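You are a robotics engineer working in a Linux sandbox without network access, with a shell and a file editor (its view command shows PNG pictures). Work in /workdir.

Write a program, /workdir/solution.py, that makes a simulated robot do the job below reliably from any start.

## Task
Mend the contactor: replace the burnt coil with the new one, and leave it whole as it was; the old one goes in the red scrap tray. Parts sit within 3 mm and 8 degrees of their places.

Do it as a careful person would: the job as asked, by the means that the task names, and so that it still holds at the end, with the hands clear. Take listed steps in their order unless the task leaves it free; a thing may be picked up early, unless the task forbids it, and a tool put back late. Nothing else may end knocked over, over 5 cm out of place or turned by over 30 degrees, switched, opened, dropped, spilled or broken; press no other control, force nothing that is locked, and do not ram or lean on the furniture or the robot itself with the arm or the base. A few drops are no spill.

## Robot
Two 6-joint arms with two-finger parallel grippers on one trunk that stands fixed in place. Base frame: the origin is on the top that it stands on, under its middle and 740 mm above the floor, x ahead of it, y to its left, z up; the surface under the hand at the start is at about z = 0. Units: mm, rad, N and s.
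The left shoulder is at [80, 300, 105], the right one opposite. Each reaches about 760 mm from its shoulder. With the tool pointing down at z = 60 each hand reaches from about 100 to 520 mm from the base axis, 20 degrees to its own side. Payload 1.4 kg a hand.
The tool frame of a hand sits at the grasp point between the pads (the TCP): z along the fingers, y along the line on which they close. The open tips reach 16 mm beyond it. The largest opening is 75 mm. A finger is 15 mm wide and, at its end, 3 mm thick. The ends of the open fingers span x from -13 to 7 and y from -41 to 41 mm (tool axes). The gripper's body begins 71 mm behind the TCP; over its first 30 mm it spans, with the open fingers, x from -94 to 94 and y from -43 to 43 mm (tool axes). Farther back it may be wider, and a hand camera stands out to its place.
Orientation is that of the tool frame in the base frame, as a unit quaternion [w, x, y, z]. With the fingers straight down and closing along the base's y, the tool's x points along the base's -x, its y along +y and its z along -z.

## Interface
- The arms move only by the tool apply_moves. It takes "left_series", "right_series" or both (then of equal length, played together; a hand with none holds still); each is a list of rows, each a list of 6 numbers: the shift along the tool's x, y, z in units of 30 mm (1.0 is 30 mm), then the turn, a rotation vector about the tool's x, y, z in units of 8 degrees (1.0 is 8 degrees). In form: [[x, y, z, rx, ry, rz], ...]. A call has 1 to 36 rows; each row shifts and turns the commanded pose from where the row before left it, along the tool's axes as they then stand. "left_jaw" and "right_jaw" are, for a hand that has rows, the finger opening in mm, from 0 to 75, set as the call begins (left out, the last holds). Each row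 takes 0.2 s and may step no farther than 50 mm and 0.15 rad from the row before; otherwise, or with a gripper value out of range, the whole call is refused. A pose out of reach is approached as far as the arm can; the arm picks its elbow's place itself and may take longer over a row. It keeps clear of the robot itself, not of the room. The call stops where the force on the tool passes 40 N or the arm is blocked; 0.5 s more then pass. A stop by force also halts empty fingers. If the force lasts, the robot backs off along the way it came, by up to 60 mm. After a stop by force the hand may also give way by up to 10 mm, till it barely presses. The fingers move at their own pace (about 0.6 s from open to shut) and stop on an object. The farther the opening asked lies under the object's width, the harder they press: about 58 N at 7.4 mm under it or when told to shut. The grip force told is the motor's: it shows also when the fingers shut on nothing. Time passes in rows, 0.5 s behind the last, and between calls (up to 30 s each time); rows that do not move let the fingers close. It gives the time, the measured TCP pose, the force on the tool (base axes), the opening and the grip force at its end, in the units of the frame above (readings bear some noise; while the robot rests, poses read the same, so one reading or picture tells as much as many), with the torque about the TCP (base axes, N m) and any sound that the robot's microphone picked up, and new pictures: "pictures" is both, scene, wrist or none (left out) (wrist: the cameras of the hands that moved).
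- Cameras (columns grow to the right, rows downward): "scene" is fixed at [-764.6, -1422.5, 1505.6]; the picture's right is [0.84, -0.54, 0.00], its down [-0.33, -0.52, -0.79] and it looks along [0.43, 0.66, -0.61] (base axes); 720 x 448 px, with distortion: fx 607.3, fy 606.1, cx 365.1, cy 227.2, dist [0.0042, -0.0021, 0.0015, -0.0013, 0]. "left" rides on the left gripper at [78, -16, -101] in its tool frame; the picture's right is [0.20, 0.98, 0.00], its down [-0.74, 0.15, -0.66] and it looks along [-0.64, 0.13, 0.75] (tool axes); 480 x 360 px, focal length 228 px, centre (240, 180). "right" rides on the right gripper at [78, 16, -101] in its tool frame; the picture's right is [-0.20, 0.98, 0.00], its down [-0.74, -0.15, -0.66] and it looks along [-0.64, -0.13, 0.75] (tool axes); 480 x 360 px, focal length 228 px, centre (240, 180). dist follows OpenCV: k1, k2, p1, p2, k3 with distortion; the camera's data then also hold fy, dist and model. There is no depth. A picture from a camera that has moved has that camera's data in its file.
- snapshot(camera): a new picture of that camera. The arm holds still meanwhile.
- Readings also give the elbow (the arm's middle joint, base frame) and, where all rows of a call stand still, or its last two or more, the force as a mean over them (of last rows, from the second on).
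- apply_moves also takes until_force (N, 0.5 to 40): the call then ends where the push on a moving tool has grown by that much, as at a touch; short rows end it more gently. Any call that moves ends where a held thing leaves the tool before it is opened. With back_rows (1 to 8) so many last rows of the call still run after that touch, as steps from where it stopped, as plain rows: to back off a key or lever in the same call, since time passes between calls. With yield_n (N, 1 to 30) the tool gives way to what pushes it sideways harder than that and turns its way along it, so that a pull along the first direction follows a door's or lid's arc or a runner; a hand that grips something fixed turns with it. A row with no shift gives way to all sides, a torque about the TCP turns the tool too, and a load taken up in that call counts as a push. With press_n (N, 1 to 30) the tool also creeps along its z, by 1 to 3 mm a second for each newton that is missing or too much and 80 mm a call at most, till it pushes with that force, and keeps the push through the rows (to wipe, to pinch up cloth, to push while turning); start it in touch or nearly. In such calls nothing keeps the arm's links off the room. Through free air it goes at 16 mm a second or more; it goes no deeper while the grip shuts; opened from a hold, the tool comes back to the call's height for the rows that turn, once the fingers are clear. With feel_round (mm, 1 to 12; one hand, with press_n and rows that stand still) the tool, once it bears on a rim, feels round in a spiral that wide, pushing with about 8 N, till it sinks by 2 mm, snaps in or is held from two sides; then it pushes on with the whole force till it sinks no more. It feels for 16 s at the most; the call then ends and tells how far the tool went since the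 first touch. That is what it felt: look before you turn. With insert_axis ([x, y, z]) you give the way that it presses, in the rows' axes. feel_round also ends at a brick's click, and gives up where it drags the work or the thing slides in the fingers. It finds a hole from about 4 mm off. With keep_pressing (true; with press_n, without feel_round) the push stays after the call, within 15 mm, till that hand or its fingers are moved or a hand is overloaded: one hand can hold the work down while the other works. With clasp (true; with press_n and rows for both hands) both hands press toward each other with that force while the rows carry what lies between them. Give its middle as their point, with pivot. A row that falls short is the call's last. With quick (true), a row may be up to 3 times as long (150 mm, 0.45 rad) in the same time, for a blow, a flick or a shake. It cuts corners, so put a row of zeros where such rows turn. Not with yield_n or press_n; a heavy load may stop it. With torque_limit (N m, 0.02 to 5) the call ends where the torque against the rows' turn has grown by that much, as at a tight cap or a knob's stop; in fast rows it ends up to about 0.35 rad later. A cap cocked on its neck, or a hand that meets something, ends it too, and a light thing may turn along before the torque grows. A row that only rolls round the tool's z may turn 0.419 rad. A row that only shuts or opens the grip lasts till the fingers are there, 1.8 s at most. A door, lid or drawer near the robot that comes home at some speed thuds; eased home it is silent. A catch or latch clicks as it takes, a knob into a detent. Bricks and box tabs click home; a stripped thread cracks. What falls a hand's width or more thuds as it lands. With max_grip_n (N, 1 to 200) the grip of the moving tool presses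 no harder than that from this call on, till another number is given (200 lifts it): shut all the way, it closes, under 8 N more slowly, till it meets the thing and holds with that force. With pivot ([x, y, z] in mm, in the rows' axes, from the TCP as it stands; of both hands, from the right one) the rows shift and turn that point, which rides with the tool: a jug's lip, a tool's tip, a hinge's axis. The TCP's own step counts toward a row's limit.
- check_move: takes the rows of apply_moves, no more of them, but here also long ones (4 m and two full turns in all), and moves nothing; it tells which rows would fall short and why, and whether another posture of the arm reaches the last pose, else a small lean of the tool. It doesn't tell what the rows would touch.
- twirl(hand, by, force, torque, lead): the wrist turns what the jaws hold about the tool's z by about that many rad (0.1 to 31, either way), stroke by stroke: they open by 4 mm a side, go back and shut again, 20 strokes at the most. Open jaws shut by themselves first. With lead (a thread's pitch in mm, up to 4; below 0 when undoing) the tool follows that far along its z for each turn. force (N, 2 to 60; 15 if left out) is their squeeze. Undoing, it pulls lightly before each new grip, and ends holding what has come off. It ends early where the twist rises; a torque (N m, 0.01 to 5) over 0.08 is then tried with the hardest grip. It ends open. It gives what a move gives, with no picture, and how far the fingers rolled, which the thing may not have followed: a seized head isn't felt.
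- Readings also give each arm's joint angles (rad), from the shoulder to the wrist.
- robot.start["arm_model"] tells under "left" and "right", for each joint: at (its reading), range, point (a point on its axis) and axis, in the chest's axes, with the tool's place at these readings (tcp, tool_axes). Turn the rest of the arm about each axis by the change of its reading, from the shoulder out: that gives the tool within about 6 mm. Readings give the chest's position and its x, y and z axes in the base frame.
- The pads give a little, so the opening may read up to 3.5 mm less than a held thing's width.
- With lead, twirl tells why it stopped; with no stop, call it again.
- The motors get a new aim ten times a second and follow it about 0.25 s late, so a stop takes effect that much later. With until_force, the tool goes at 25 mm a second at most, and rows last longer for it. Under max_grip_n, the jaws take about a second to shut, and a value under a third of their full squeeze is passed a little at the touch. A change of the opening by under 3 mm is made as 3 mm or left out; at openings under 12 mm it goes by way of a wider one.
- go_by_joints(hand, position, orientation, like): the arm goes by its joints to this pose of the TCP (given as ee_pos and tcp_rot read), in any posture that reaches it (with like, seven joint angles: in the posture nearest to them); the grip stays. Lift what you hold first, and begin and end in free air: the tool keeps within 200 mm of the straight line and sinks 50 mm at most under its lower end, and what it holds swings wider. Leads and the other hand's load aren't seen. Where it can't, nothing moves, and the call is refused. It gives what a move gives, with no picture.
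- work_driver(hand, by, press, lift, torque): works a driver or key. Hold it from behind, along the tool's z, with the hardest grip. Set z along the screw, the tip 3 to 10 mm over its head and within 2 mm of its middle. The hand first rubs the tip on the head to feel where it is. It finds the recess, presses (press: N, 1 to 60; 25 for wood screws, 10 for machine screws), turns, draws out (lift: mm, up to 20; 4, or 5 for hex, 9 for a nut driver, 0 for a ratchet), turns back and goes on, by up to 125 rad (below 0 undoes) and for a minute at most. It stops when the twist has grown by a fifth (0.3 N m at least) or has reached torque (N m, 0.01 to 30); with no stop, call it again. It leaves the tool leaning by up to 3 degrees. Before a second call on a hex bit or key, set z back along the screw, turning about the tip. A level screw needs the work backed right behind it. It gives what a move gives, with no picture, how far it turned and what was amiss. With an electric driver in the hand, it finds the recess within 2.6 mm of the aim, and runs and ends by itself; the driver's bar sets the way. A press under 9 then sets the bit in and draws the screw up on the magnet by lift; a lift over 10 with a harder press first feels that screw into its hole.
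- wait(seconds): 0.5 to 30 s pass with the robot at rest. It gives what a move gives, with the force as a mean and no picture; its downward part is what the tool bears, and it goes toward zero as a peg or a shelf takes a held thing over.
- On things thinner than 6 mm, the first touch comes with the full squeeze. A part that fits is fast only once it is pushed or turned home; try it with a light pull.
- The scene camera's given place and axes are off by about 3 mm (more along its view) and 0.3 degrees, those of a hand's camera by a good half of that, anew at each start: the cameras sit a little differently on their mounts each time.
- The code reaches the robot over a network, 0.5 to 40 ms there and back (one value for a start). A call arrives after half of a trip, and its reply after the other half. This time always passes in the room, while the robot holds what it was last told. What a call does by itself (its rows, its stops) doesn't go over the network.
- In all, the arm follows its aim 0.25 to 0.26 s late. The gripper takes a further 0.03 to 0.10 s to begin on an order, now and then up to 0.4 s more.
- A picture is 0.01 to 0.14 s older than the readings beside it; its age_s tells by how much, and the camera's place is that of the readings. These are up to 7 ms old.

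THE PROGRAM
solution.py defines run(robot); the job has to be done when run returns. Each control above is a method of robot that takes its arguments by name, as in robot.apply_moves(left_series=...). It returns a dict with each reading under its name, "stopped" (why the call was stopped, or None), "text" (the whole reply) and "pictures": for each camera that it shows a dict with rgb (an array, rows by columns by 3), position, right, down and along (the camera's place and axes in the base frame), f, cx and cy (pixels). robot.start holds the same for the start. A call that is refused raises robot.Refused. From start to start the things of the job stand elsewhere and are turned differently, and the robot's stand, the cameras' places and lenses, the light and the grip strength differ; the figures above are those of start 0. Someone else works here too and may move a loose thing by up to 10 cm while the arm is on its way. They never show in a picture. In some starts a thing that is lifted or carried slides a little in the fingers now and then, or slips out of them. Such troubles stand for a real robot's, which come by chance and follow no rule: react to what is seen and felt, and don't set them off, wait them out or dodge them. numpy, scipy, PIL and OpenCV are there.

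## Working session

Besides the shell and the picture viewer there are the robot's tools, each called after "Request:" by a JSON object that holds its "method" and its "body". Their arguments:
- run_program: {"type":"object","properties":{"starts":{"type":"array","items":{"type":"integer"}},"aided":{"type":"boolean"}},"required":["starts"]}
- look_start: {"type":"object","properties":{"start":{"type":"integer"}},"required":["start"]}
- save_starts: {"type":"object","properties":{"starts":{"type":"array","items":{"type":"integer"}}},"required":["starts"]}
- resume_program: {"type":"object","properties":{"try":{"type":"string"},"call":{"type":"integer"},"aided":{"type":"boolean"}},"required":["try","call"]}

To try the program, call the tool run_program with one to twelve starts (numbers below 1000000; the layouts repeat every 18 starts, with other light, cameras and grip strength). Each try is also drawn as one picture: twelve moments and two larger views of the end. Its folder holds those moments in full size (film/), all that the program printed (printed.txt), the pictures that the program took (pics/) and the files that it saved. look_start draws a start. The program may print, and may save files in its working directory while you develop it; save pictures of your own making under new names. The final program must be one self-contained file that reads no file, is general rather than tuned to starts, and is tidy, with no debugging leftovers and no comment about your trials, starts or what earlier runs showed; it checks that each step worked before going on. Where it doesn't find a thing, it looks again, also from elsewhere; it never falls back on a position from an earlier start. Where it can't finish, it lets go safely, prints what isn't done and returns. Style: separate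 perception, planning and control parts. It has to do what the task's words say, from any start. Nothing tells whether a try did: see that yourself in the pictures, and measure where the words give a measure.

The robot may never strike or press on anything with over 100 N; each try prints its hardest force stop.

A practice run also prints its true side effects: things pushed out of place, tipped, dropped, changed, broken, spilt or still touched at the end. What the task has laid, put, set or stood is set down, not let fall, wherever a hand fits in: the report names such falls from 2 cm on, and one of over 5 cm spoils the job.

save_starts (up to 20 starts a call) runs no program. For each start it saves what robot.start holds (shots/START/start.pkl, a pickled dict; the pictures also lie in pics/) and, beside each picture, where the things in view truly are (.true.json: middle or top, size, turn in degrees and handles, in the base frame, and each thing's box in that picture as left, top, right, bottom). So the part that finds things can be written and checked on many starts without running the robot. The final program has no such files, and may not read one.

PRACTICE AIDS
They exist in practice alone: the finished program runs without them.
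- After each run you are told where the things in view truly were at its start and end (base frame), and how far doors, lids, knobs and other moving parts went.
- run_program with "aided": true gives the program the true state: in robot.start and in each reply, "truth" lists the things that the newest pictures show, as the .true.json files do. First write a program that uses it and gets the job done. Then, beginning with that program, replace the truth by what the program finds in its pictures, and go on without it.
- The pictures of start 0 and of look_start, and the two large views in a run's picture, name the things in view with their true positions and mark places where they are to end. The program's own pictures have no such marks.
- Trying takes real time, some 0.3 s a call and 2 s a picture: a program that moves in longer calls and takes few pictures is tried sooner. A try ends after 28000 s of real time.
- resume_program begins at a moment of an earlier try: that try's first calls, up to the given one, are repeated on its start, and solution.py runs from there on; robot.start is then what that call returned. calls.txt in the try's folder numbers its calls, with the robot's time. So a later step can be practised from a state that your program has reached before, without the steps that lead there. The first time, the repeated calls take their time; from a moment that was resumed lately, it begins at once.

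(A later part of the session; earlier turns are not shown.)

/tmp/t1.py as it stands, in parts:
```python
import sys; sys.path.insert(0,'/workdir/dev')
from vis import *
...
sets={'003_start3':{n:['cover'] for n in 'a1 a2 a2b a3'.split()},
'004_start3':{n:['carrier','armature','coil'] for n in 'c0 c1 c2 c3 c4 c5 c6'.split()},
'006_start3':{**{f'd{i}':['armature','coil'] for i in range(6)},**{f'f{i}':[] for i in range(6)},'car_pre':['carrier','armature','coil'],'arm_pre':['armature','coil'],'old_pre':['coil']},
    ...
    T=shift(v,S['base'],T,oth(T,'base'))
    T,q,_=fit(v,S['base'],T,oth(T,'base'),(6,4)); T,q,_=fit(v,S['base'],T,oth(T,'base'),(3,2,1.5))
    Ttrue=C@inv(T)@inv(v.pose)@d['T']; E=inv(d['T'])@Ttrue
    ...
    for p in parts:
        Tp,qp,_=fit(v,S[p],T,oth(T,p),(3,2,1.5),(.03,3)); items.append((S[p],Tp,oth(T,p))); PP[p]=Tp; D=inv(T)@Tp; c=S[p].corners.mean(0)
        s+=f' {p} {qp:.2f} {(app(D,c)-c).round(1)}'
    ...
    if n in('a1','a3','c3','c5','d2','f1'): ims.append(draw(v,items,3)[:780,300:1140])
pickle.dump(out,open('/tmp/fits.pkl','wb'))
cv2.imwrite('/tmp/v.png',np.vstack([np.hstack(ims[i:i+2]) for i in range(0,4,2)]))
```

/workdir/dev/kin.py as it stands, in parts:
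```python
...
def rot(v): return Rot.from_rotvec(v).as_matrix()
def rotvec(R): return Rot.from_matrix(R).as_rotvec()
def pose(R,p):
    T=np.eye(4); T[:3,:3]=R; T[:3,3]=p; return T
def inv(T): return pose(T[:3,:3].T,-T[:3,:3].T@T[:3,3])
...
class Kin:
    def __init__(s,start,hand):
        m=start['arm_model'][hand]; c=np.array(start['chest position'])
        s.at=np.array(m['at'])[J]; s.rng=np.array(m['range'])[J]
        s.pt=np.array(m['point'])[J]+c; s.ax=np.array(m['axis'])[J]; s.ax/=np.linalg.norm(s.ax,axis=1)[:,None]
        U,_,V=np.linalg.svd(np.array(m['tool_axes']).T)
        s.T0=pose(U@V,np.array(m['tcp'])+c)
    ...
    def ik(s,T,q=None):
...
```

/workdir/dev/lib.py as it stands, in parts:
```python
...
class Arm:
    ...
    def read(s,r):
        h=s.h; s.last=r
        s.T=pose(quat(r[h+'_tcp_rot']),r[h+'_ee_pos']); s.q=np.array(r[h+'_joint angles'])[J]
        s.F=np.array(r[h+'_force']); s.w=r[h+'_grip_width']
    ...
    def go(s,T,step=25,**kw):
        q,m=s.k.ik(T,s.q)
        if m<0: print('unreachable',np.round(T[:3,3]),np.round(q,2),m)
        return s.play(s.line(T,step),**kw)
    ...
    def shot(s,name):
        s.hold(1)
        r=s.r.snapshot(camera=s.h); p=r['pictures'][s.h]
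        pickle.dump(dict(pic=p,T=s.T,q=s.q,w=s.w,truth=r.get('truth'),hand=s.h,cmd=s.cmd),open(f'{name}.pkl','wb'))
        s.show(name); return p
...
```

View /tmp/v.png

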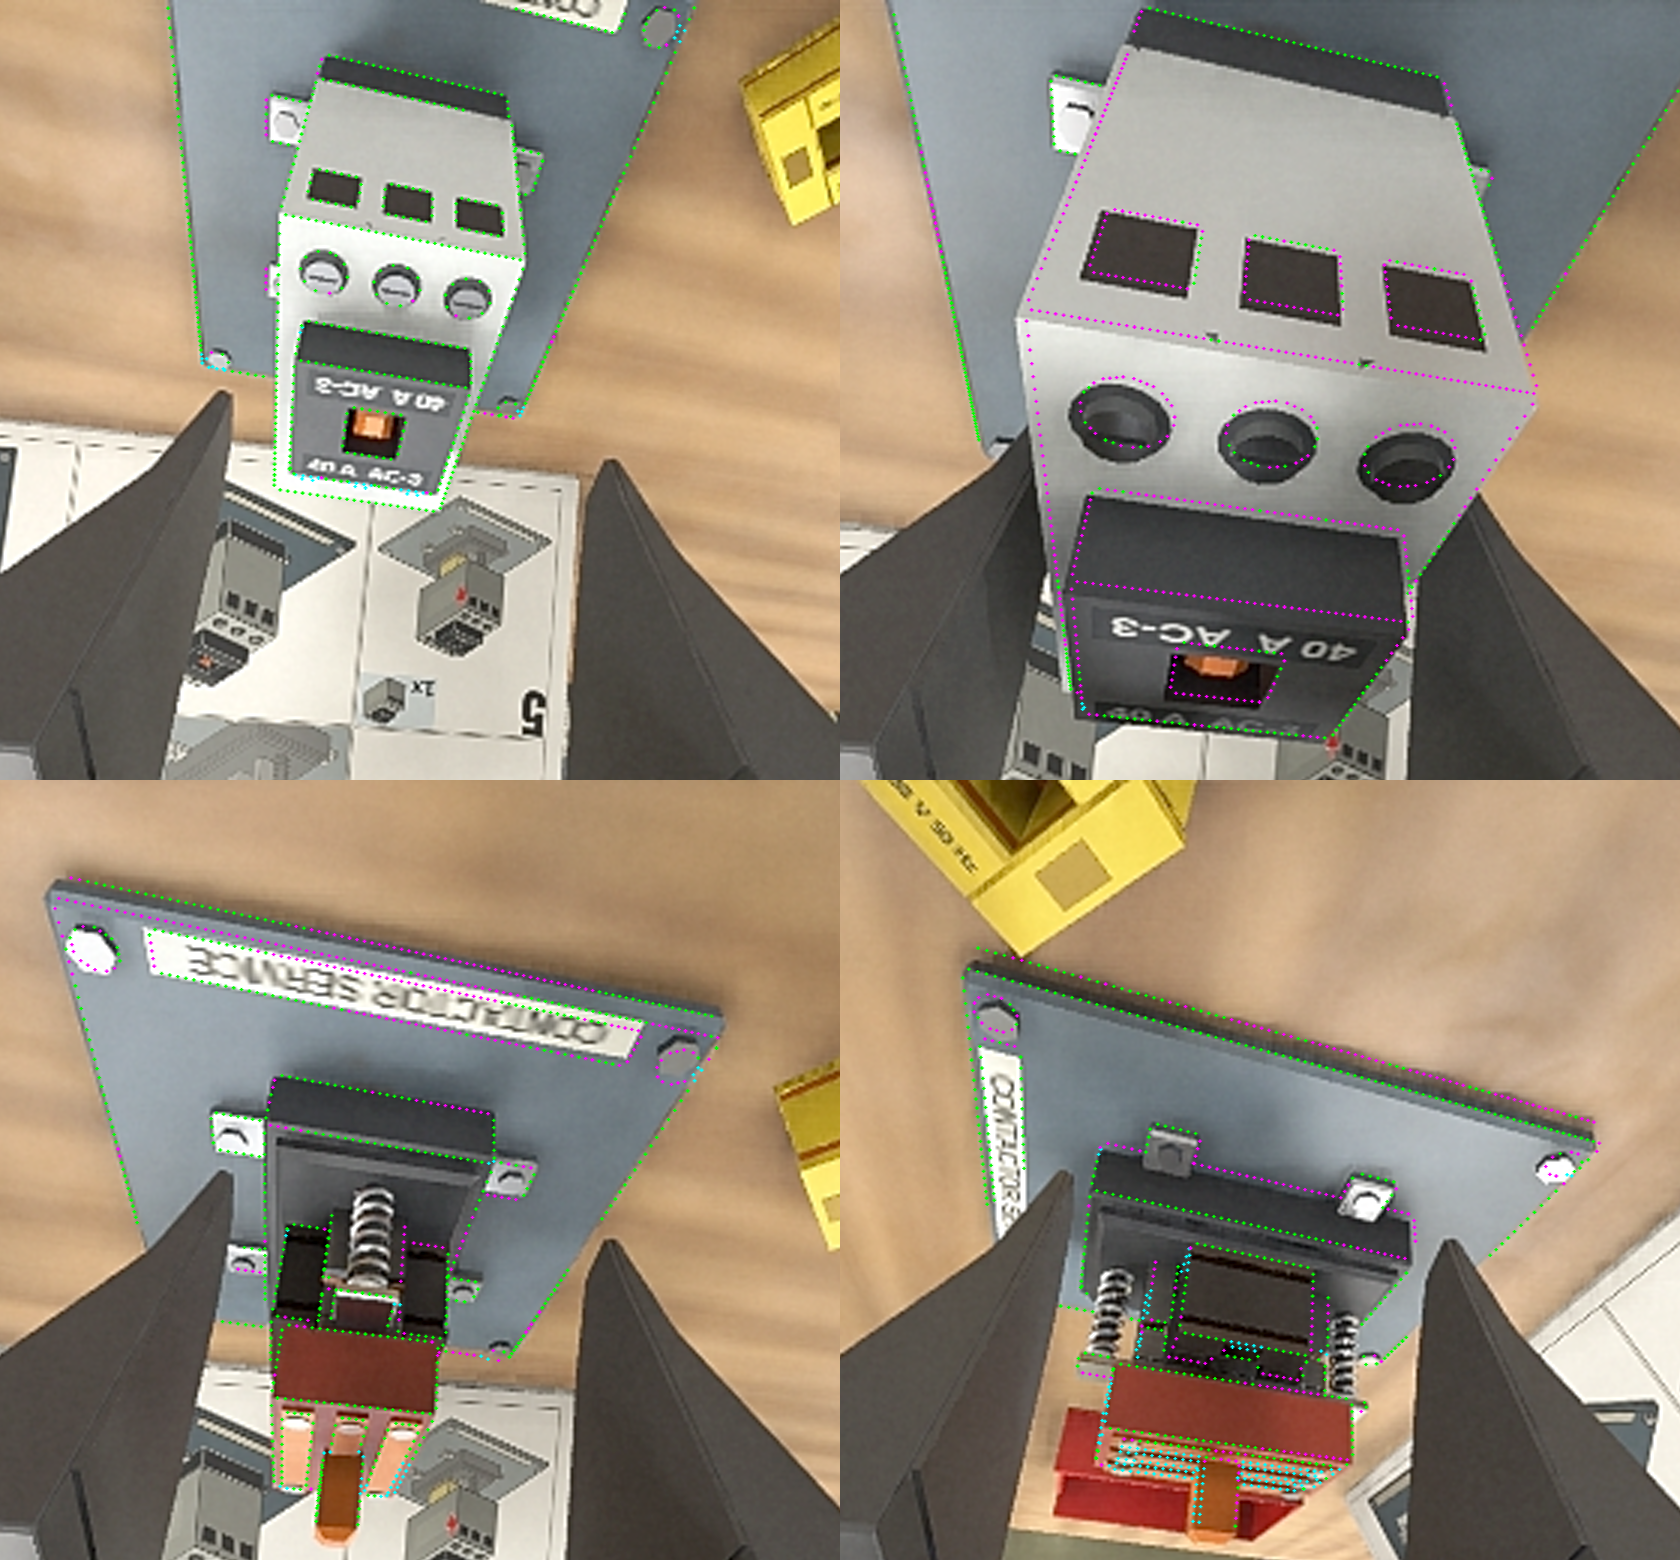

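```bash
cd /workdir; cat > dev/vis.py <<'E'
import numpy as np, cv2
from scipy.spatial import ConvexHull, cKDTree
from kin import *
def tone(rgb):
    l=np.log(np.asarray(rgb,np.float32)+15)
    return np.stack([l.mean(-1),l[...,0]-l[...,1],l[...,2]-l[...,1]],-1)
MAT=dict(bench=((195,150,108),.5,.12),plate=((105,125,140),.35,.05),paper=((235,232,215),.25,.05),black=((58,58,60),.45,.06),
 steel=((140,140,140),.9,.15),grey=((200,200,196),.3,.05),red=((150,58,46),.4,.15),copper=((230,130,70),.5,.2),yellow=((215,185,45),.35,.2),burnt=((70,58,48),.6,.1),brass=((170,145,70),.8,.4))
MI={k:i for i,k in enumerate(MAT)}; MT=tone([v[0] for v in MAT.values()]); MS=np.array([(v[1],v[2],v[2]) for v in MAT.values()])
class Shape:
    def __init__(self):
        self.hulls=[]; self.lines=[]; self.tags=[]; self.tag=''; self.mats=[]
    def solid(self,m,pts):
        self.hulls.append(np.array(pts,float)); self.mats.append(MI[m]); return self
    def path(self,pts,closed=True):
        pts=np.array(pts,float)
        for a,b in zip(pts,np.roll(pts,-1,0) if closed else pts[1:]): self.lines.append((a,b)); self.tags.append(self.tag)
    def prism(self,m,outline,z0,z1,edges='tsb'):
        lo=[(x,y,z0) for x,y in outline]; hi=[(x,y,z1) for x,y in outline]
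        self.solid(m,lo+hi)
        if 't' in edges: self.path(hi)
        if 'b' in edges: self.path(lo)
        if 's' in edges:
            for a,b in zip(lo,hi): self.path([a,b],False)
    def box(self,m,x0,x1,y0,y1,z0,z1,edges='tsb'): self.prism(m,rect(x0,x1,y0,y1),z0,z1,edges)
    def mark(self,m,outline,z): self.prism(m,outline,z-.5,z+.05,'t')
    def done(self):
        self.lines=np.array(self.lines).reshape(-1,2,3); self.mats=np.array(self.mats)
        pl=[np.unique(ConvexHull(h).equations.round(6),axis=0) for h in self.hulls]
        n=max(len(p) for p in pl); self.planes=np.array([np.resize(p,(n,4)) for p in pl])
        self.corners=np.vstack(self.hulls); self.centre=(self.corners.min(0)+self.corners.max(0))/2; return self
def rect(x0,x1,y0,y1): return [(x0,y0),(x1,y0),(x1,y1),(x0,y1)]
def disc(x,y,r,n=8,ph=0): return [(x+r*np.cos(ph+2*np.pi*i/n),y+r*np.sin(ph+2*np.pi*i/n)) for i in range(n)]
G=dict(px=84.7,py=74.7,pz=8,pb=1,l0=82.3,l1=72.3,ly=56,lz=8,bx=77,by=67,bz=11,br=5.5,bph=0,f0=37,f1=23,fy=45.5,fz=12,ax=50,ay=29,az=26,
 lx=47,lyy=26,ez=53,e0=21,e1=28,ey=10,ecx=6,ecy=9,ecz=53,spx=38,spr=5,spz=63.5,
 cz=89,rx=34,ry=18,rz=71,pg=5,pgz=109,sy=12,sw=3.5,sl=30,sz=90.5,
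 kz=98.5,kx=22,ky=22.5,w0=76,w1=90,wy0=24,wy1=12,wy2=6,wx=50.2,hx=9,hy=8,scx=37,scy=18,scr=6,scz=99,vx=50,vy=29,vz=26,vt=114,
 ox=19,oy=23,oz0=31,oz1=61,obx=8,oby=11,p0=14,p1=20,ppx=5,
 mx=28,my=10,m0=63.5,m1=78.5,tx=44,ty=7,tz=65.5,m2=55.5,me=21,mc=7)
try: G.update(eval(open('/workdir/dev/dims.txt').read()))
except FileNotFoundError: pass
def shapes(g):
    globals().update(g); S={}
    s=Shape(); s.tag='plate'; s.box('plate',-px,px,-py,py,pb,pz,'tb'); s.tag='label'; s.mark('paper',rect(-l0,-l1,-ly,ly),lz)
    for i in(-1,1):
        for j in(-1,1):
            s.tag='bolt'; s.prism('steel',disc(i*bx,j*by,br,6,bph/10),pz,bz,'t')
            s.tag='foot'; s.box('steel',i*f1,i*f0,j*29,j*fy,pz,fz,''); s.path([(i*f1,j*31,fz),(i*f1,j*fy,fz),(i*f0,j*fy,fz),(i*f0,j*31,fz)],False)
        s.tag='leg'; s.box('steel',i*e0,i*e1,-ey,ey,31,ez,'ts'); s.tag='spring'; s.prism('steel',disc(i*spx,0,spr),31,spz,'t')
    s.tag='base'; s.box('black',-ax,ax,-ay,ay,pz,az); s.box('black',-lx,lx,-lyy,lyy,az,30,''); s.tag='core'; s.box('steel',-ecx,ecx,-ecy,ecy,31,ecz,'t')
    S['base']=s.done()
    s=Shape(); s.tag='body'; s.box('grey',-vx,vx,-vy,vy,vz,kz); s.tag='block'; s.box('black',-kx,kx,-ky,ky,kz,vt); s.tag='hole'; s.path([(x,y,vt) for x,y in rect(-hx,hx,-hy,hy)])
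    for i in(-1,1):
        for a,b in((-wy0,-wy1),(-wy2,wy2),(wy1,wy0)): s.tag='window'; s.box('black',i*49,i*wx,a,b,w0,w1,''); s.path([(i*wx,a,w0),(i*wx,b,w0),(i*wx,b,w1),(i*wx,a,w1)])
        for y in(-scy,0,scy): s.tag='screw'; s.mark('steel',disc(i*scx,y,scr,8),scz)
    S['cover']=s.done()
    s=Shape(); s.tag='body'; s.box('red',-rx,rx,-ry,ry,rz,cz); s.tag='peg'; s.box('copper',-pg,pg,-pg,pg,cz,pgz,'ts')
    for y in(-sy,0,sy): s.tag='strip'; s.box('copper',-sl,sl,y-sw,y+sw,cz,sz,'t')
    S['carrier']=s.done()
    s=Shape(); s.tag='body'; s.box('steel',-mx,mx,-my,my,m0,m1,'ts')
    for i in(-1,1):
        s.tag='tab'; s.box('steel',i*mx,i*tx,-ty,ty,m0,tz,'t'); s.tag='leg'; s.box('steel',i*me,i*mx,-my,my,m2,m0,'sb')
        s.path([(-me,i*my,m0),(-mc,i*my,m0)],False); s.path([(me,i*my,m0),(mc,i*my,m0)],False)
    s.box('steel',-mc,mc,-my,my,m2,m0,'sb')
    S['armature']=s.done()
    for n,m in(('old','burnt'),('new','yellow')):
        s=Shape(); s.tag='body'; s.box(m,-ox,ox,-oy,oy,oz0,oz1); s.tag='bore'; s.mark('brass' if n=='new' else 'steel',rect(-obx,obx,-oby,oby),oz1)
        for j in(-1,1): s.tag='pad'; s.mark('brass',rect(-ppx,ppx,j*p0,j*p1),oz1)
        S[n]=s.done()
    return S
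def gripper(w):
    s=Shape()
    for j in(-1,1):
        def sec(z,xf,yi,yo): return [(x,j*(w/2+y),z) for x in(xf,6.8) for y in(yi,yo)]
        a,b,c,d=sec(16,-2,0,3),sec(-13,-18,1,8),sec(-52,-32,3,25.5),sec(-72,-32,3,25.5)
        s.solid('black',a+b); s.solid('black',b+c); s.solid('black',c+d)
    s.box('black',-35,8,-70,70,-100,-62,'')
    return s.done()
class View:
    def __init__(self,p):
        self.f=p['f']; self.c=np.array([p['cx']-.5,p['cy']-.5]); self.rgb=p['rgb']; self.img=cv2.GaussianBlur(p['rgb'].astype(np.float32),(0,0),.6)
        self.size=np.array(p['rgb'].shape[1::-1])
        U,_,V=np.linalg.svd(np.array([p['right'],p['down'],p['along']]).T); self.pose=pose(U@V,p['position'])
    def project(self,X): return X[...,:2]/np.maximum(X[...,2:],1)*self.f+self.c
    def rays(self,uv): return np.c_[(uv-self.c)/self.f,np.ones(len(uv))]
    def at(self,uv):
        sh=uv.shape[:-1]; m=uv.reshape(sh[0],-1,2).astype(np.float32)
        return cv2.remap(self.img,m[...,0],m[...,1],cv2.INTER_CUBIC,borderMode=cv2.BORDER_REPLICATE).reshape(*sh,3).clip(0)
def app(T,X): return X@T[:3,:3].T+T[:3,3]
def entry(X,shape,T,grow=0):
    Ti=inv(T); o=Ti[:3,3]; D=(X@Ti[:3,:3].T).astype(np.float32); P=shape.planes.transpose(1,0,2)
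    num=(grow-(P[...,:3]@o+P[...,3])).astype(np.float32)[...,None]; den=(P[...,:3].astype(np.float32)@D.T)
    t=num/np.where(np.abs(den)<1e-9,np.float32(1e-9),den)
    tin=np.where(den<0,t,0).max(0); tout=np.where(den>=0,t,np.inf).min(0)
    return np.where(tin<tout,tin,np.inf)
def hidden(X,shape,T,grow): return (entry(X,shape,T,grow)<1).any(0)
def material(view,uv,items):
    R=view.rays(uv); t=np.vstack([entry(R,s,T) for s,T,_ in items]+[np.full((1,len(uv)),1e4)])
    return np.concatenate([s.mats for s,_,_ in items]+[[0]])[t.argmin(0)]
def samples(view,shape,T,others,step=2.5):
    L=shape.lines; E=app(T,L); uv=view.project(E); ln=np.linalg.norm(uv[:,1]-uv[:,0],axis=1)
    n=np.clip(np.round((ln-1.5)/step),0,150).astype(int); idx=np.repeat(np.arange(len(L)),n)
    t=(np.arange(len(idx))-np.repeat(np.cumsum(n)-n,n)+.8)/(n[idx]+.6)
    P=L[idx,0]+t[:,None]*(L[idx,1]-L[idx,0]); X=app(T,P); u=view.project(X)
    ok=(X[:,2]>20)&(u>2).all(1)&(u<view.size-3).all(1); P,X,idx=P[ok],X[ok],idx[ok]
    ok=~hidden(X,shape,T,-.25)
    for s,To,g in others: ok[ok]=~hidden(X[ok],s,To,g)
    P,X,idx=P[ok],X[ok],idx[ok]
    d=E[idx,1]-E[idx,0]; tan=d[:,:2]*X[:,2:]-X[:,:2]*d[:,2:]; tan/=np.linalg.norm(tan,axis=1)[:,None]+1e-9
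    nor=np.c_[-tan[:,1],tan[:,0]]; u=view.project(X); w=np.ones(len(P))
    if len(P):
        pr=cKDTree(u).query_pairs(2.8,output_type='ndarray'); i,j=pr.T; gap=np.abs(((u[i]-u[j])*nor[i]).sum(1))
        cl=(idx[i]!=idx[j])&(np.abs((nor[i]*nor[j]).sum(1))>.9)&(gap>.4)&(gap<2.2)
        w[i[cl]]=w[j[cl]]=.25
    m=material(view,np.r_[u-1.3*nor,u+1.3*nor],[(shape,T,0),*others]).reshape(2,-1)
    return P,nor,idx,w,m
def profile(view,u,nor,m,r):
    s=np.arange(-r-2,r+2.01,.5); tan=np.c_[nor[:,1],-nor[:,0]]
    base=u[:,None]+s[None,:,None]*nor[:,None]
    prof=sum(view.at(base+k*tan[:,None]) for k in(-1.2,0,1.2))/3
    g=np.linalg.norm(prof[:,4:-2]-prof[:,2:-4],axis=2); a,b,c=g[:,:-2],g[:,1:-1],g[:,2:]
    off=s[4:-4]+np.clip(.25*(a-c)/np.minimum(a-2*b+c,-1e-6),-.3,.3)
    t=tone(prof); step=t[:,7:-1]-t[:,1:-7]; D=(MT[m[1]]-MT[m[0]])[:,None]; sd=np.hypot(MS[m[0]],MS[m[1]])[:,None]*[1,.8,.8]+.15*np.abs(D)
    al=np.clip((step*D/sd**2).sum(2)/((D**2/sd**2).sum(2)+1e-6),.6,1.2)[...,None]
    like=np.exp(-.5*(((step-al*D)/sd)**2).sum(2))
    floor=np.where((m==0).any(0),.2,.05)[:,None]
    return off,((b>=c)&(b>a))*b**2/(b**2+8**2)*np.minimum(1,floor+1.5*like)
def move(T,x,c):
    R=rot(x[:3]); return pose(R,c-R@c+x[3:])@T
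def fit(view,shape,T,others=(),radii=(6,3,1.5),sig=(.1,20)):
    T0=T; c=app(T,shape.centre); W=np.diag(1/np.repeat(sig,3)**2); x=np.zeros(6)
    for r in radii:
        P,nor,idx,w0,m=samples(view,shape,T,others)
        if len(P)<8: return T,0,None
        u=view.project(app(T,P)); off,st=profile(view,u,nor,m,r); i=np.arange(len(P))
        for k in r*np.array([.5,.45,.4,.3,.25,.25]):
            X=app(T,P); E=off-((view.project(X)-u)*nor).sum(1)[:,None]
            p=st*np.exp(-.5*(E/k)**2); j=p.argmax(1); e=E[i,j]; w=w0*p[i,j]*st[i,j]/(p.sum(1)+.15)
            g=np.c_[nor,-(nor*X[:,:2]).sum(1)/X[:,2]]*view.f/X[:,2:]; Jm=np.c_[np.cross(X-c-x[3:],g),g]
            ww=w/(k*2.5)**2
            H=Jm.T@(Jm*ww[:,None]); dx=np.linalg.solve(H+W,Jm.T@(ww*e)-W@x)
            x=np.r_[rotvec(rot(dx[:3])@rot(x[:3])),x[3:]+dx[3:]]; T=move(T0,x,c)
    q=(w0*(st*np.exp(-.5*(E/.7)**2)).max(1)).sum()/w0.sum()
    return T,q,(P,nor,idx,w,u+off[i,j,None]*nor,e)
def shift(view,shape,T,others=(),r=16):
    P,nor,idx,w0,m=samples(view,shape,T,others,4)
    if len(P)<8: return T
    u=view.project(app(T,P)); R=int(r*1.5); off,st=profile(view,u,nor,m,R)
    st=np.maximum.reduce([np.roll(st,k,1)*np.exp(-.5*(k/3)**2) for k in range(-6,7)])
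    d=np.stack(np.meshgrid(np.arange(-r,r+1),np.arange(-r,r+1)),-1).reshape(-1,2)
    k=np.round((d@nor.T+R)*2).astype(int); best=d[(st[np.arange(len(P)),k]@w0).argmax()]
    c=app(T,P).mean(0); c2=c+np.r_[best*c[2]/view.f,0]; a=np.cross(c,c2)/np.linalg.norm(c)/np.linalg.norm(c2)
    return pose(rot(a),[0,0,0])@T
def draw(view,items,k=3,g=.8):
    im=cv2.resize(view.rgb[:,:,::-1],None,fx=k,fy=k,interpolation=cv2.INTER_CUBIC); im=(255*(im/255.)**g).astype(np.uint8)
    for shape,T,others in items:
        P,nor,idx,w,m=samples(view,shape,T,others); u=view.project(app(T,P))
        if not len(P): continue
        off,st=profile(view,u,nor,m,1.5); q=(st*np.exp(-.5*(off/.7)**2)).max(1)
        for p,a,b in zip(u,q,w): cv2.circle(im,tuple(((p+.5)*k*8-4).astype(int)),9,(255,255,0) if b<1 else (0,255,0) if a>.4 else (255,0,255),-1,cv2.LINE_AA,3)
    return im
E
sed -i "s/'coil'/'old'/g; s/(6,4)); T,q,_=fit(v,S\['base'\],T,oth(T,'base'),(3,2,1.5))/(6,)); T,q,_=fit(v,S['base'],T,oth(T,'base'),(3,1.5))/; s/Tp,qp,_=fit(v,S\[p\],T,oth(T,p),(3,2,1.5),(.03,3))/Tp,qp,_=fit(v,S[p],shift(v,S[p],T,oth(T,p),4),oth(T,p),(3,1.5),(.03,3))/" /tmp/t1.py; python3 /tmp/t1.py >/dev/null
cat > /tmp/ba2.py <<'E'
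import sys; sys.path.insert(0,'/workdir/dev')
import vis; from vis import *
import pickle
from scipy.optimize import least_squares
F=pickle.load(open('/tmp/fits.pkl','rb'))
g=dict(G); K=list(g); g0=np.array([g[k] for k in K])
hard=dict(vx=50,vy=29,vz=26,vt=114,rx=34,ry=18,rz=71,ox=19,oy=23,oz0=31,oz1=61,tx=44,my=10,m2=55.5,m1=78.5,ax=50,ay=29,az=26,pz=8)
mu=np.array([hard.get(k,g[k]) for k in K]); sd=np.array([.12 if k in hard else 2. for k in K])
V=[(View(d['pic']),d) for d in (pickle.load(open(f,'rb')) for f,_,_ in F)]
poses=[PP['base'] for _,_,PP in F]; off={p:np.zeros(3) for p in('base','cover','carrier','armature','old')}
for it,r in enumerate((3,3,2,2,1.5,1.5,1.5)):
    S=shapes(g); dL={}
    for k in K:
        S2=shapes({**g,k:g[k]+.1}); dL[k]={p:(S2[p].lines-S[p].lines)/.1 for p in S}
    shapes(g); n=len(K)+6*len(F)+2; H=np.zeros((n,n)); b=np.zeros(n); rs=[]
    for fi,((v,d),(f,parts,_),T) in enumerate(zip(V,F,poses)):
        grip=(gripper(d['w']),inv(v.pose)@d['T'],2.5)
        for p in ['base']+parts:
            P,nor,idx,w0,m=samples(v,S[p],T,[grip]+[(S[o],T,.8) for o in ['base']+parts if o!=p])
            if len(P)<3: continue
            X=app(T,P); u=v.project(X); o,st=profile(v,u,nor,m,r); pr=st*np.exp(-.5*(o/(.4*r))**2); j=pr.argmax(1); i=np.arange(len(P)); e=o[i,j]; w=w0*pr[i,j]*st[i,j]/(pr.sum(1)+.15)*(.3 if p in('old','armature','carrier') else 1)
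            gr=np.c_[nor,-(nor*X[:,:2]).sum(1)/X[:,2]]*v.f/X[:,2:]; L=S[p].lines[idx]; t=(np.linalg.norm(P-L[:,0],axis=1)/np.linalg.norm(L[:,1]-L[:,0],axis=1))[:,None]
            Jm=np.zeros((len(P),n))
            for ki,k in enumerate(K): D=dL[k][p][idx]; Jm[:,ki]=((D[:,0]*(1-t)+D[:,1]*t)@T[:3,:3].T*gr).sum(1)
            Jm[:,len(K)+6*fi:len(K)+6*fi+6]=np.c_[np.cross(X,gr),gr]
            H+=Jm.T@(Jm*w[:,None]); b+=Jm.T@(w*e); rs.append((p,np.sqrt((w*e*e).sum()/w.sum()),w.sum()/w0.sum()))
    x0=np.array([g[k] for k in K]); H[range(len(K)),range(len(K))]+=1/sd**2; b[:len(K)]+=(mu-x0)/sd**2; H+=1e-6*np.eye(n)
    dx=np.linalg.solve(H,b); g={k:float(x) for k,x in zip(K,x0+dx[:len(K)])}
    poses=[move(T,dx[len(K)+6*i:][:6],np.zeros(3)) for i,T in enumerate(poses)]
    print(it,{p:np.mean([x[1:] for x in rs if x[0]==p],0).round(2).tolist() for p in off})
print({k:round(x,1) for k,x in g.items()}); open('/workdir/dev/dims.txt','w').write(repr({k:round(x,2) for k,x in g.items()}))
E
python3 /tmp/ba2.py; python3 /tmp/t1.py
```

```text
0 {'base': [0.52, 0.61], 'cover': [0.94, 0.5], 'carrier': [0.75, 0.15], 'armature': [0.76, 0.16], 'old': [0.77, 0.15]}
1 {'base': [0.49, 0.61], 'cover': [0.78, 0.52], 'carrier': [0.58, 0.16], 'armature': [0.67, 0.16], 'old': [0.69, 0.15]}
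2 {'base': [0.45, 0.57], 'cover': [0.39, 0.68], 'carrier': [0.46, 0.16], 'armature': [0.55, 0.18], 'old': [0.58, 0.16]}
3 {'base': [0.43, 0.64], 'cover': [0.28, 0.64], 'carrier': [0.45, 0.16], 'armature': [0.55, 0.18], 'old': [0.58, 0.16]}
4 {'base': [0.37, 0.66], 'cover': [0.22, 0.58], 'carrier': [0.4, 0.16], 'armature': [0.51, 0.18], 'old': [0.52, 0.15]}
5 {'base': [0.35, 0.67], 'cover': [0.22, 0.58], 'carrier': [0.39, 0.16], 'armature': [0.5, 0.18], 'old': [0.51, 0.15]}
6 {'base': [0.34, 0.67], 'cover': [0.23, 0.6], 'carrier': [0.36, 0.16], 'armature': [0.47, 0.19], 'old': [0.51, 0.15]}
{'px': 83.9, 'py': 74.0, 'pz': 8.5, 'pb': -0.0, 'l0': 82.3, 'l1': 72.3, 'ly': 56.0, 'lz': 8.0, 'bx': 76.1, 'by': 66.3, 'bz': 11.2, 'br': 5.2, 'bph': -4.3, 'f0': 37.0, 'f1': 23.2, 'fy': 44.6, 'fz': 12.3, 'ax': 49.8, 'ay': 29.0, 'az': 25.1, 'lx': 47.0, 'lyy': 26.0, 'ez': 51.5, 'e0': 21.1, 'e1': 29.2, 'ey': 10.0, 'ecx': 5.6, 'ecy': 8.6, 'ecz': 52.6, 'spx': 38.1, 'spr': 5.5, 'spz': 64.4, 'cz': 89.6, 'rx': 34.0, 'ry': 18.0, 'rz': 71.0, 'pg': 5.0, 'pgz': 109.5, 'sy': 12.0, 'sw': 3.6, 'sl': 31.2, 'sz': 90.8, 'kz': 98.3, 'kx': 21.9, 'ky': 22.4, 'w0': 75.9, 'w1': 90.2, 'wy0': 24.0, 'wy1': 12.0, 'wy2': 6.0, 'wx': 50.0, 'hx': 11.3, 'hy': 7.8, 'scx': 36.2, 'scy': 18.3, 'scr': 5.0, 'scz': 98.2, 'vx': 49.9, 'vy': 29.0, 'vz': 26.0, 'vt': 114.2, 'ox': 19.0, 'oy': 23.1, 'oz0': 31.0, 'oz1': 61.2, 'obx': 8.6, 'oby': 11.2, 'p0': 13.9, 'p1': 21.1, 'ppx': 5.8, 'mx': 29.2, 'my': 9.9, 'm0': 64.8, 'm1': 78.5, 'tx': 44.1, 'ty': 7.1, 'tz': 66.5, 'm2': 55.5, 'me': 20.7, 'mc': 7.0}
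a1 q 0.85 err [ 0.8  4.8 -3.3] [ 1.3  0.7 -0.6]  cover 0.80 [-0.5  0.3 -0.3] 0.04
a2 q 0.90 err [-0.4  3.4 -2.9] [ 1.3  0.7 -0.9]  cover 0.83 [-0.2  0.1 -0.5] 0.04
a2b q 0.76 err [ 0.5  0.6 -0.2] [ 1.4  0.4 -1.1]  cover 0.81 [-0.5 -1.7  1.5] 0.04
a3 q 0.88 err [ 1.2  4.3 -1.8] [ 1.8  1.  -0.5]  cover 0.65 [-0.5 -0.9  0.7] 0.05
c0 q 0.80 err [ 0.5  4.4 -3. ] [ 1.6  0.6 -0.4]  carrier 0.73 [-0.6 -0.1  0.1] armature 0.80 [-0.8 -0.2 -0.1] old 0.54 [ 1.5 -2.   1.3] 0.05
c1 q 0.81 err [ 1.1  2.8 -2. ] [ 1.1  0.4 -0.9]  carrier 0.74 [-0.  -0.  -1.1] armature 0.94 [0.8 0.1 0.1] old 0.52 [-2.5 -2.8 -1.2] 0.06
c2 q 0.76 err [ 1.8  5.2 -3.1] [ 1.6  0.8 -0.6]  carrier 0.67 [-0.4 -0.1  0.4] armature 0.77 [-0.7 -0.3  0.3] old 0.70 [ 2.8  0.6 -1.9] 0.06
c3 q 0.68 err [ 1.7  6.4 -2.8] [ 1.8  1.1 -0.5]  carrier 0.60 [-0.6  0.1  0.4] armature 0.71 [-1.2 -0.2  0.7] old 0.58 [-0.9  0.  -2.9] 0.06
c4 q 0.69 err [ 0.3  5.  -1.7] [ 0.8  0.6 -1. ]  carrier 0.59 [0.3 0.8 0.4] armature 0.65 [0.6 0.5 1. ] old 0.55 [0.6 0.6 0.1] 0.06
c5 q 0.78 err [-1.9  3.4 -1.7] [ 0.3  0.3 -0.6]  carrier 0.60 [ 0.1  0.3 -0.1] armature 0.64 [-0.3  0.6  0.4] old 0.53 [ 0.3 -0.8 -0.6] 0.06
c6 q 0.74 err [-2.   2.7 -1. ] [ 0.3  0.3 -0.5]  carrier 0.52 [-0.1  3.8  0.8] armature 0.67 [-0.1  0.3  0.4] old 0.65 [-0.2  0.   0.3] 0.06
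d0 q 0.76 err [ 0.4  3.8 -2. ] [ 1.9  0.7 -0.2]  armature 0.83 [ 0.9 -0.2 -2.6] old 0.76 [ 0.6  0.5 -0.5] 0.05
d1 q 0.81 err [ 1.2  2.8 -2. ] [ 1.   0.4 -0.9]  armature 0.81 [-0.4  0.1 -1.4] old 0.69 [-0.6  0.   0.7] 0.05
d2 q 0.66 err [ 1.8  6.4 -2.3] [ 1.8  1.  -0.5]  armature 0.75 [-1.6 -0.3  0.5] old 0.63 [ 1.   0.6 -0.1] 0.06
d3 q 0.67 err [-0.1  4.1 -1.7] [ 0.8  0.6 -1. ]  armature 0.75 [ 0.8 -0.8 -1.3] old 0.62 [0.1 0.9 0.5] 0.05
d4 q 0.69 err [-1.7  3.3 -1.5] [ 0.4  0.3 -0.6]  armature 0.66 [-0.7 -0.6  0. ] old 0.63 [-0.5  0.5  0. ] 0.05
d5 q 0.69 err [-2.   4.7  0.2] [ 0.7  0.7 -0.9]  armature 0.55 [-0.8  0.4  0.8] old 0.57 [-0.1 -0.2  0.6] 0.05
f0 q 0.76 err [-0.6  2.9 -2.2] [ 2.   0.7 -0.4]  0.03
f1 q 0.79 err [ 1.3  2.9 -1.8] [ 1.   0.5 -0.9]  0.04
f2 q 0.67 err [ 1.9  6.2 -2.5] [ 1.8  1.  -0.6]  0.04
f3 q 0.70 err [-0.3  3.7 -1.2] [ 1.   0.8 -0.9]  0.04
f4 q 0.72 err [-1.4  3.7 -1.7] [ 0.4  0.4 -0.7]  0.04
f5 q 0.68 err [-2.1  3.3 -1. ] [ 0.4  0.4 -0.5]  0.03
car_pre q 0.87 err [ 0.6  4.  -2. ] [ 1.4  1.2 -0.8]  carrier 0.67 [ 0.2 -0.1 -0.1] armature 0.82 [-0.4 -0.4  0.3] old 0.68 [2.3 0.7 1.1] 0.06
arm_pre q 0.85 err [ 0.7  4.  -1.6] [ 1.4  1.2 -0.8]  armature 0.72 [ 1.3 -0.  -2.3] old 0.62 [0.1 0.  0.4] 0.05
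old_pre q 0.80 err [ 0.7  4.2 -1.5] [ 1.6  1.1 -0.8]  old 0.64 [ 0.2 -0.4 -0.1] 0.05
e0 q 0.69 err [-0.5  5.6 -1.1] [ 0.9  0.9 -0.9]  old 0.72 [-0.2  0.3  0.6] 0.04
e1 q 0.72 err [ 1.2  2.8 -1.6] [ 1.   0.5 -1. ]  old 0.64 [-0.5 -0.2  0.8] 0.04
e2 q 0.60 err [ 1.8  6.1 -2.4] [ 1.8  1.  -0.5]  old 0.57 [-0.8  0.2  0.6] 0.05
e3 q 0.66 err [-0.1  4.  -1.6] [ 0.9  0.7 -1. ]  old 0.73 [-0.   0.1  0.4] 0.05
e4 q 0.68 err [-1.7  3.5 -1.6] [ 0.4  0.4 -0.6]  old 0.70 [-0.1  0.5  0.2] 0.04
e5 q 0.70 err [-1.7  4.6 -0.1] [ 0.7  0.7 -1. ]  old 0.49 [ 1.  -1.3 -2.7] 0.04
```

View /tmp/v.png

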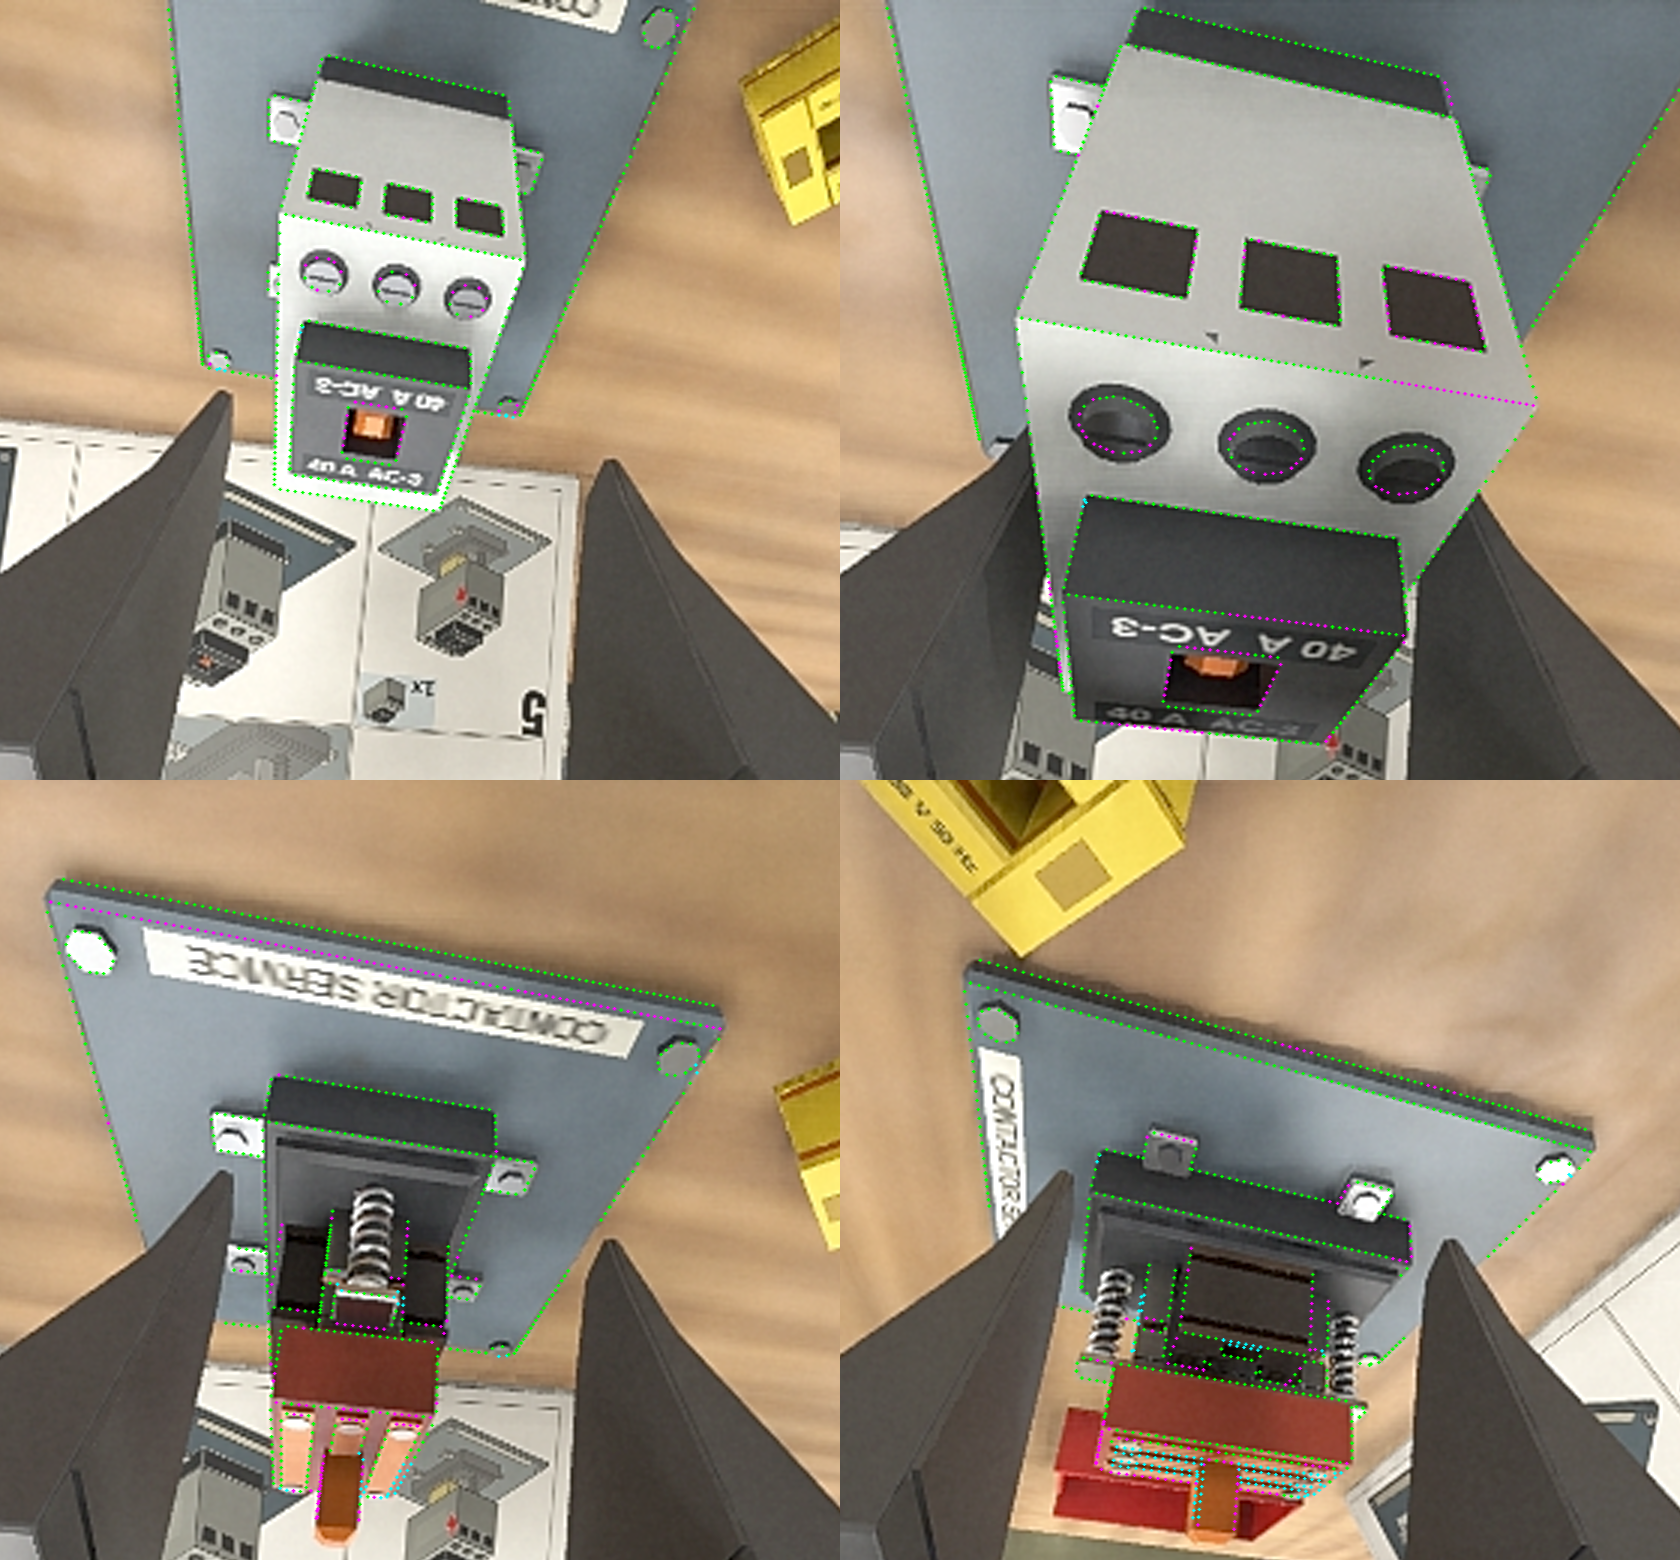

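```bash
cd /workdir; python3 - <<'E'
s=open('dev/vis.py').read()
s=s.replace("rect(-l0,-l1,-ly,ly),lz)","rect(-l0,-l1,-ly,ly),pz+.1)")
open('dev/vis.py','w').write(s)
E
cat > solution.py <<'E'
import sys; sys.path.insert(0,'/workdir/dev')
from lib import *
def run(robot):
    c=[t for t in robot.start['truth'] if t['name']=='contactor cover'][0]
    C=pose(rot([0,0,np.radians(c['yaw']+90)]),[*c['centre'][:2],0]); pickle.dump(C,open('C.pkl','wb'))
    A={h:Arm(robot,h,robot.start) for h in('left','right')}
    home={h:P(230,s*330,170,0,20) for h,s in(('left',1),('right',-1))}
    for h,a in A.items():
        T=a.cmd.copy(); T[0,3]-=50; T[2,3]+=10; a.go(T); a.go(home[h])
    for h,s in(('left',1),('right',-1)):
        a=A[h]; o=A['left' if h=='right' else 'right']; o.go(P(150,-s*480,170,-s*50,20)); n=0
        for p in [(-40,s*60,170,-s*20,20),(-50,0,175,0,20),(-20,0,150,0,15),(-50,0,145,0,15),(-90,0,140,0,20),(-100,0,100,0,25),(-100,0,70,0,25),(-100,0,100,0,25),(-90,0,140,0,20),(-50,0,145,0,15),(-50,15,145,0,15),(-50,0,145,0,15),(-50,-15,145,0,15),(-50,0,145,0,15),(-50,0,145,8,15),(-50,0,145,0,15),(-50,0,145,0,23),(-50,0,145,0,15),(-50,s*40,145,-s*40,15),(-20,s*80,145,-s*60,20),(-40,s*60,170,-s*20,20)]:
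            T=C@P(*p); n+=1
            if a.k.ik(T)[1]>.03: a.go(T); a.shot(f'{h}_{n:02d}')
        a.go(home[h]); o.go(home[o.h])
E
```

```text
(no output)
```

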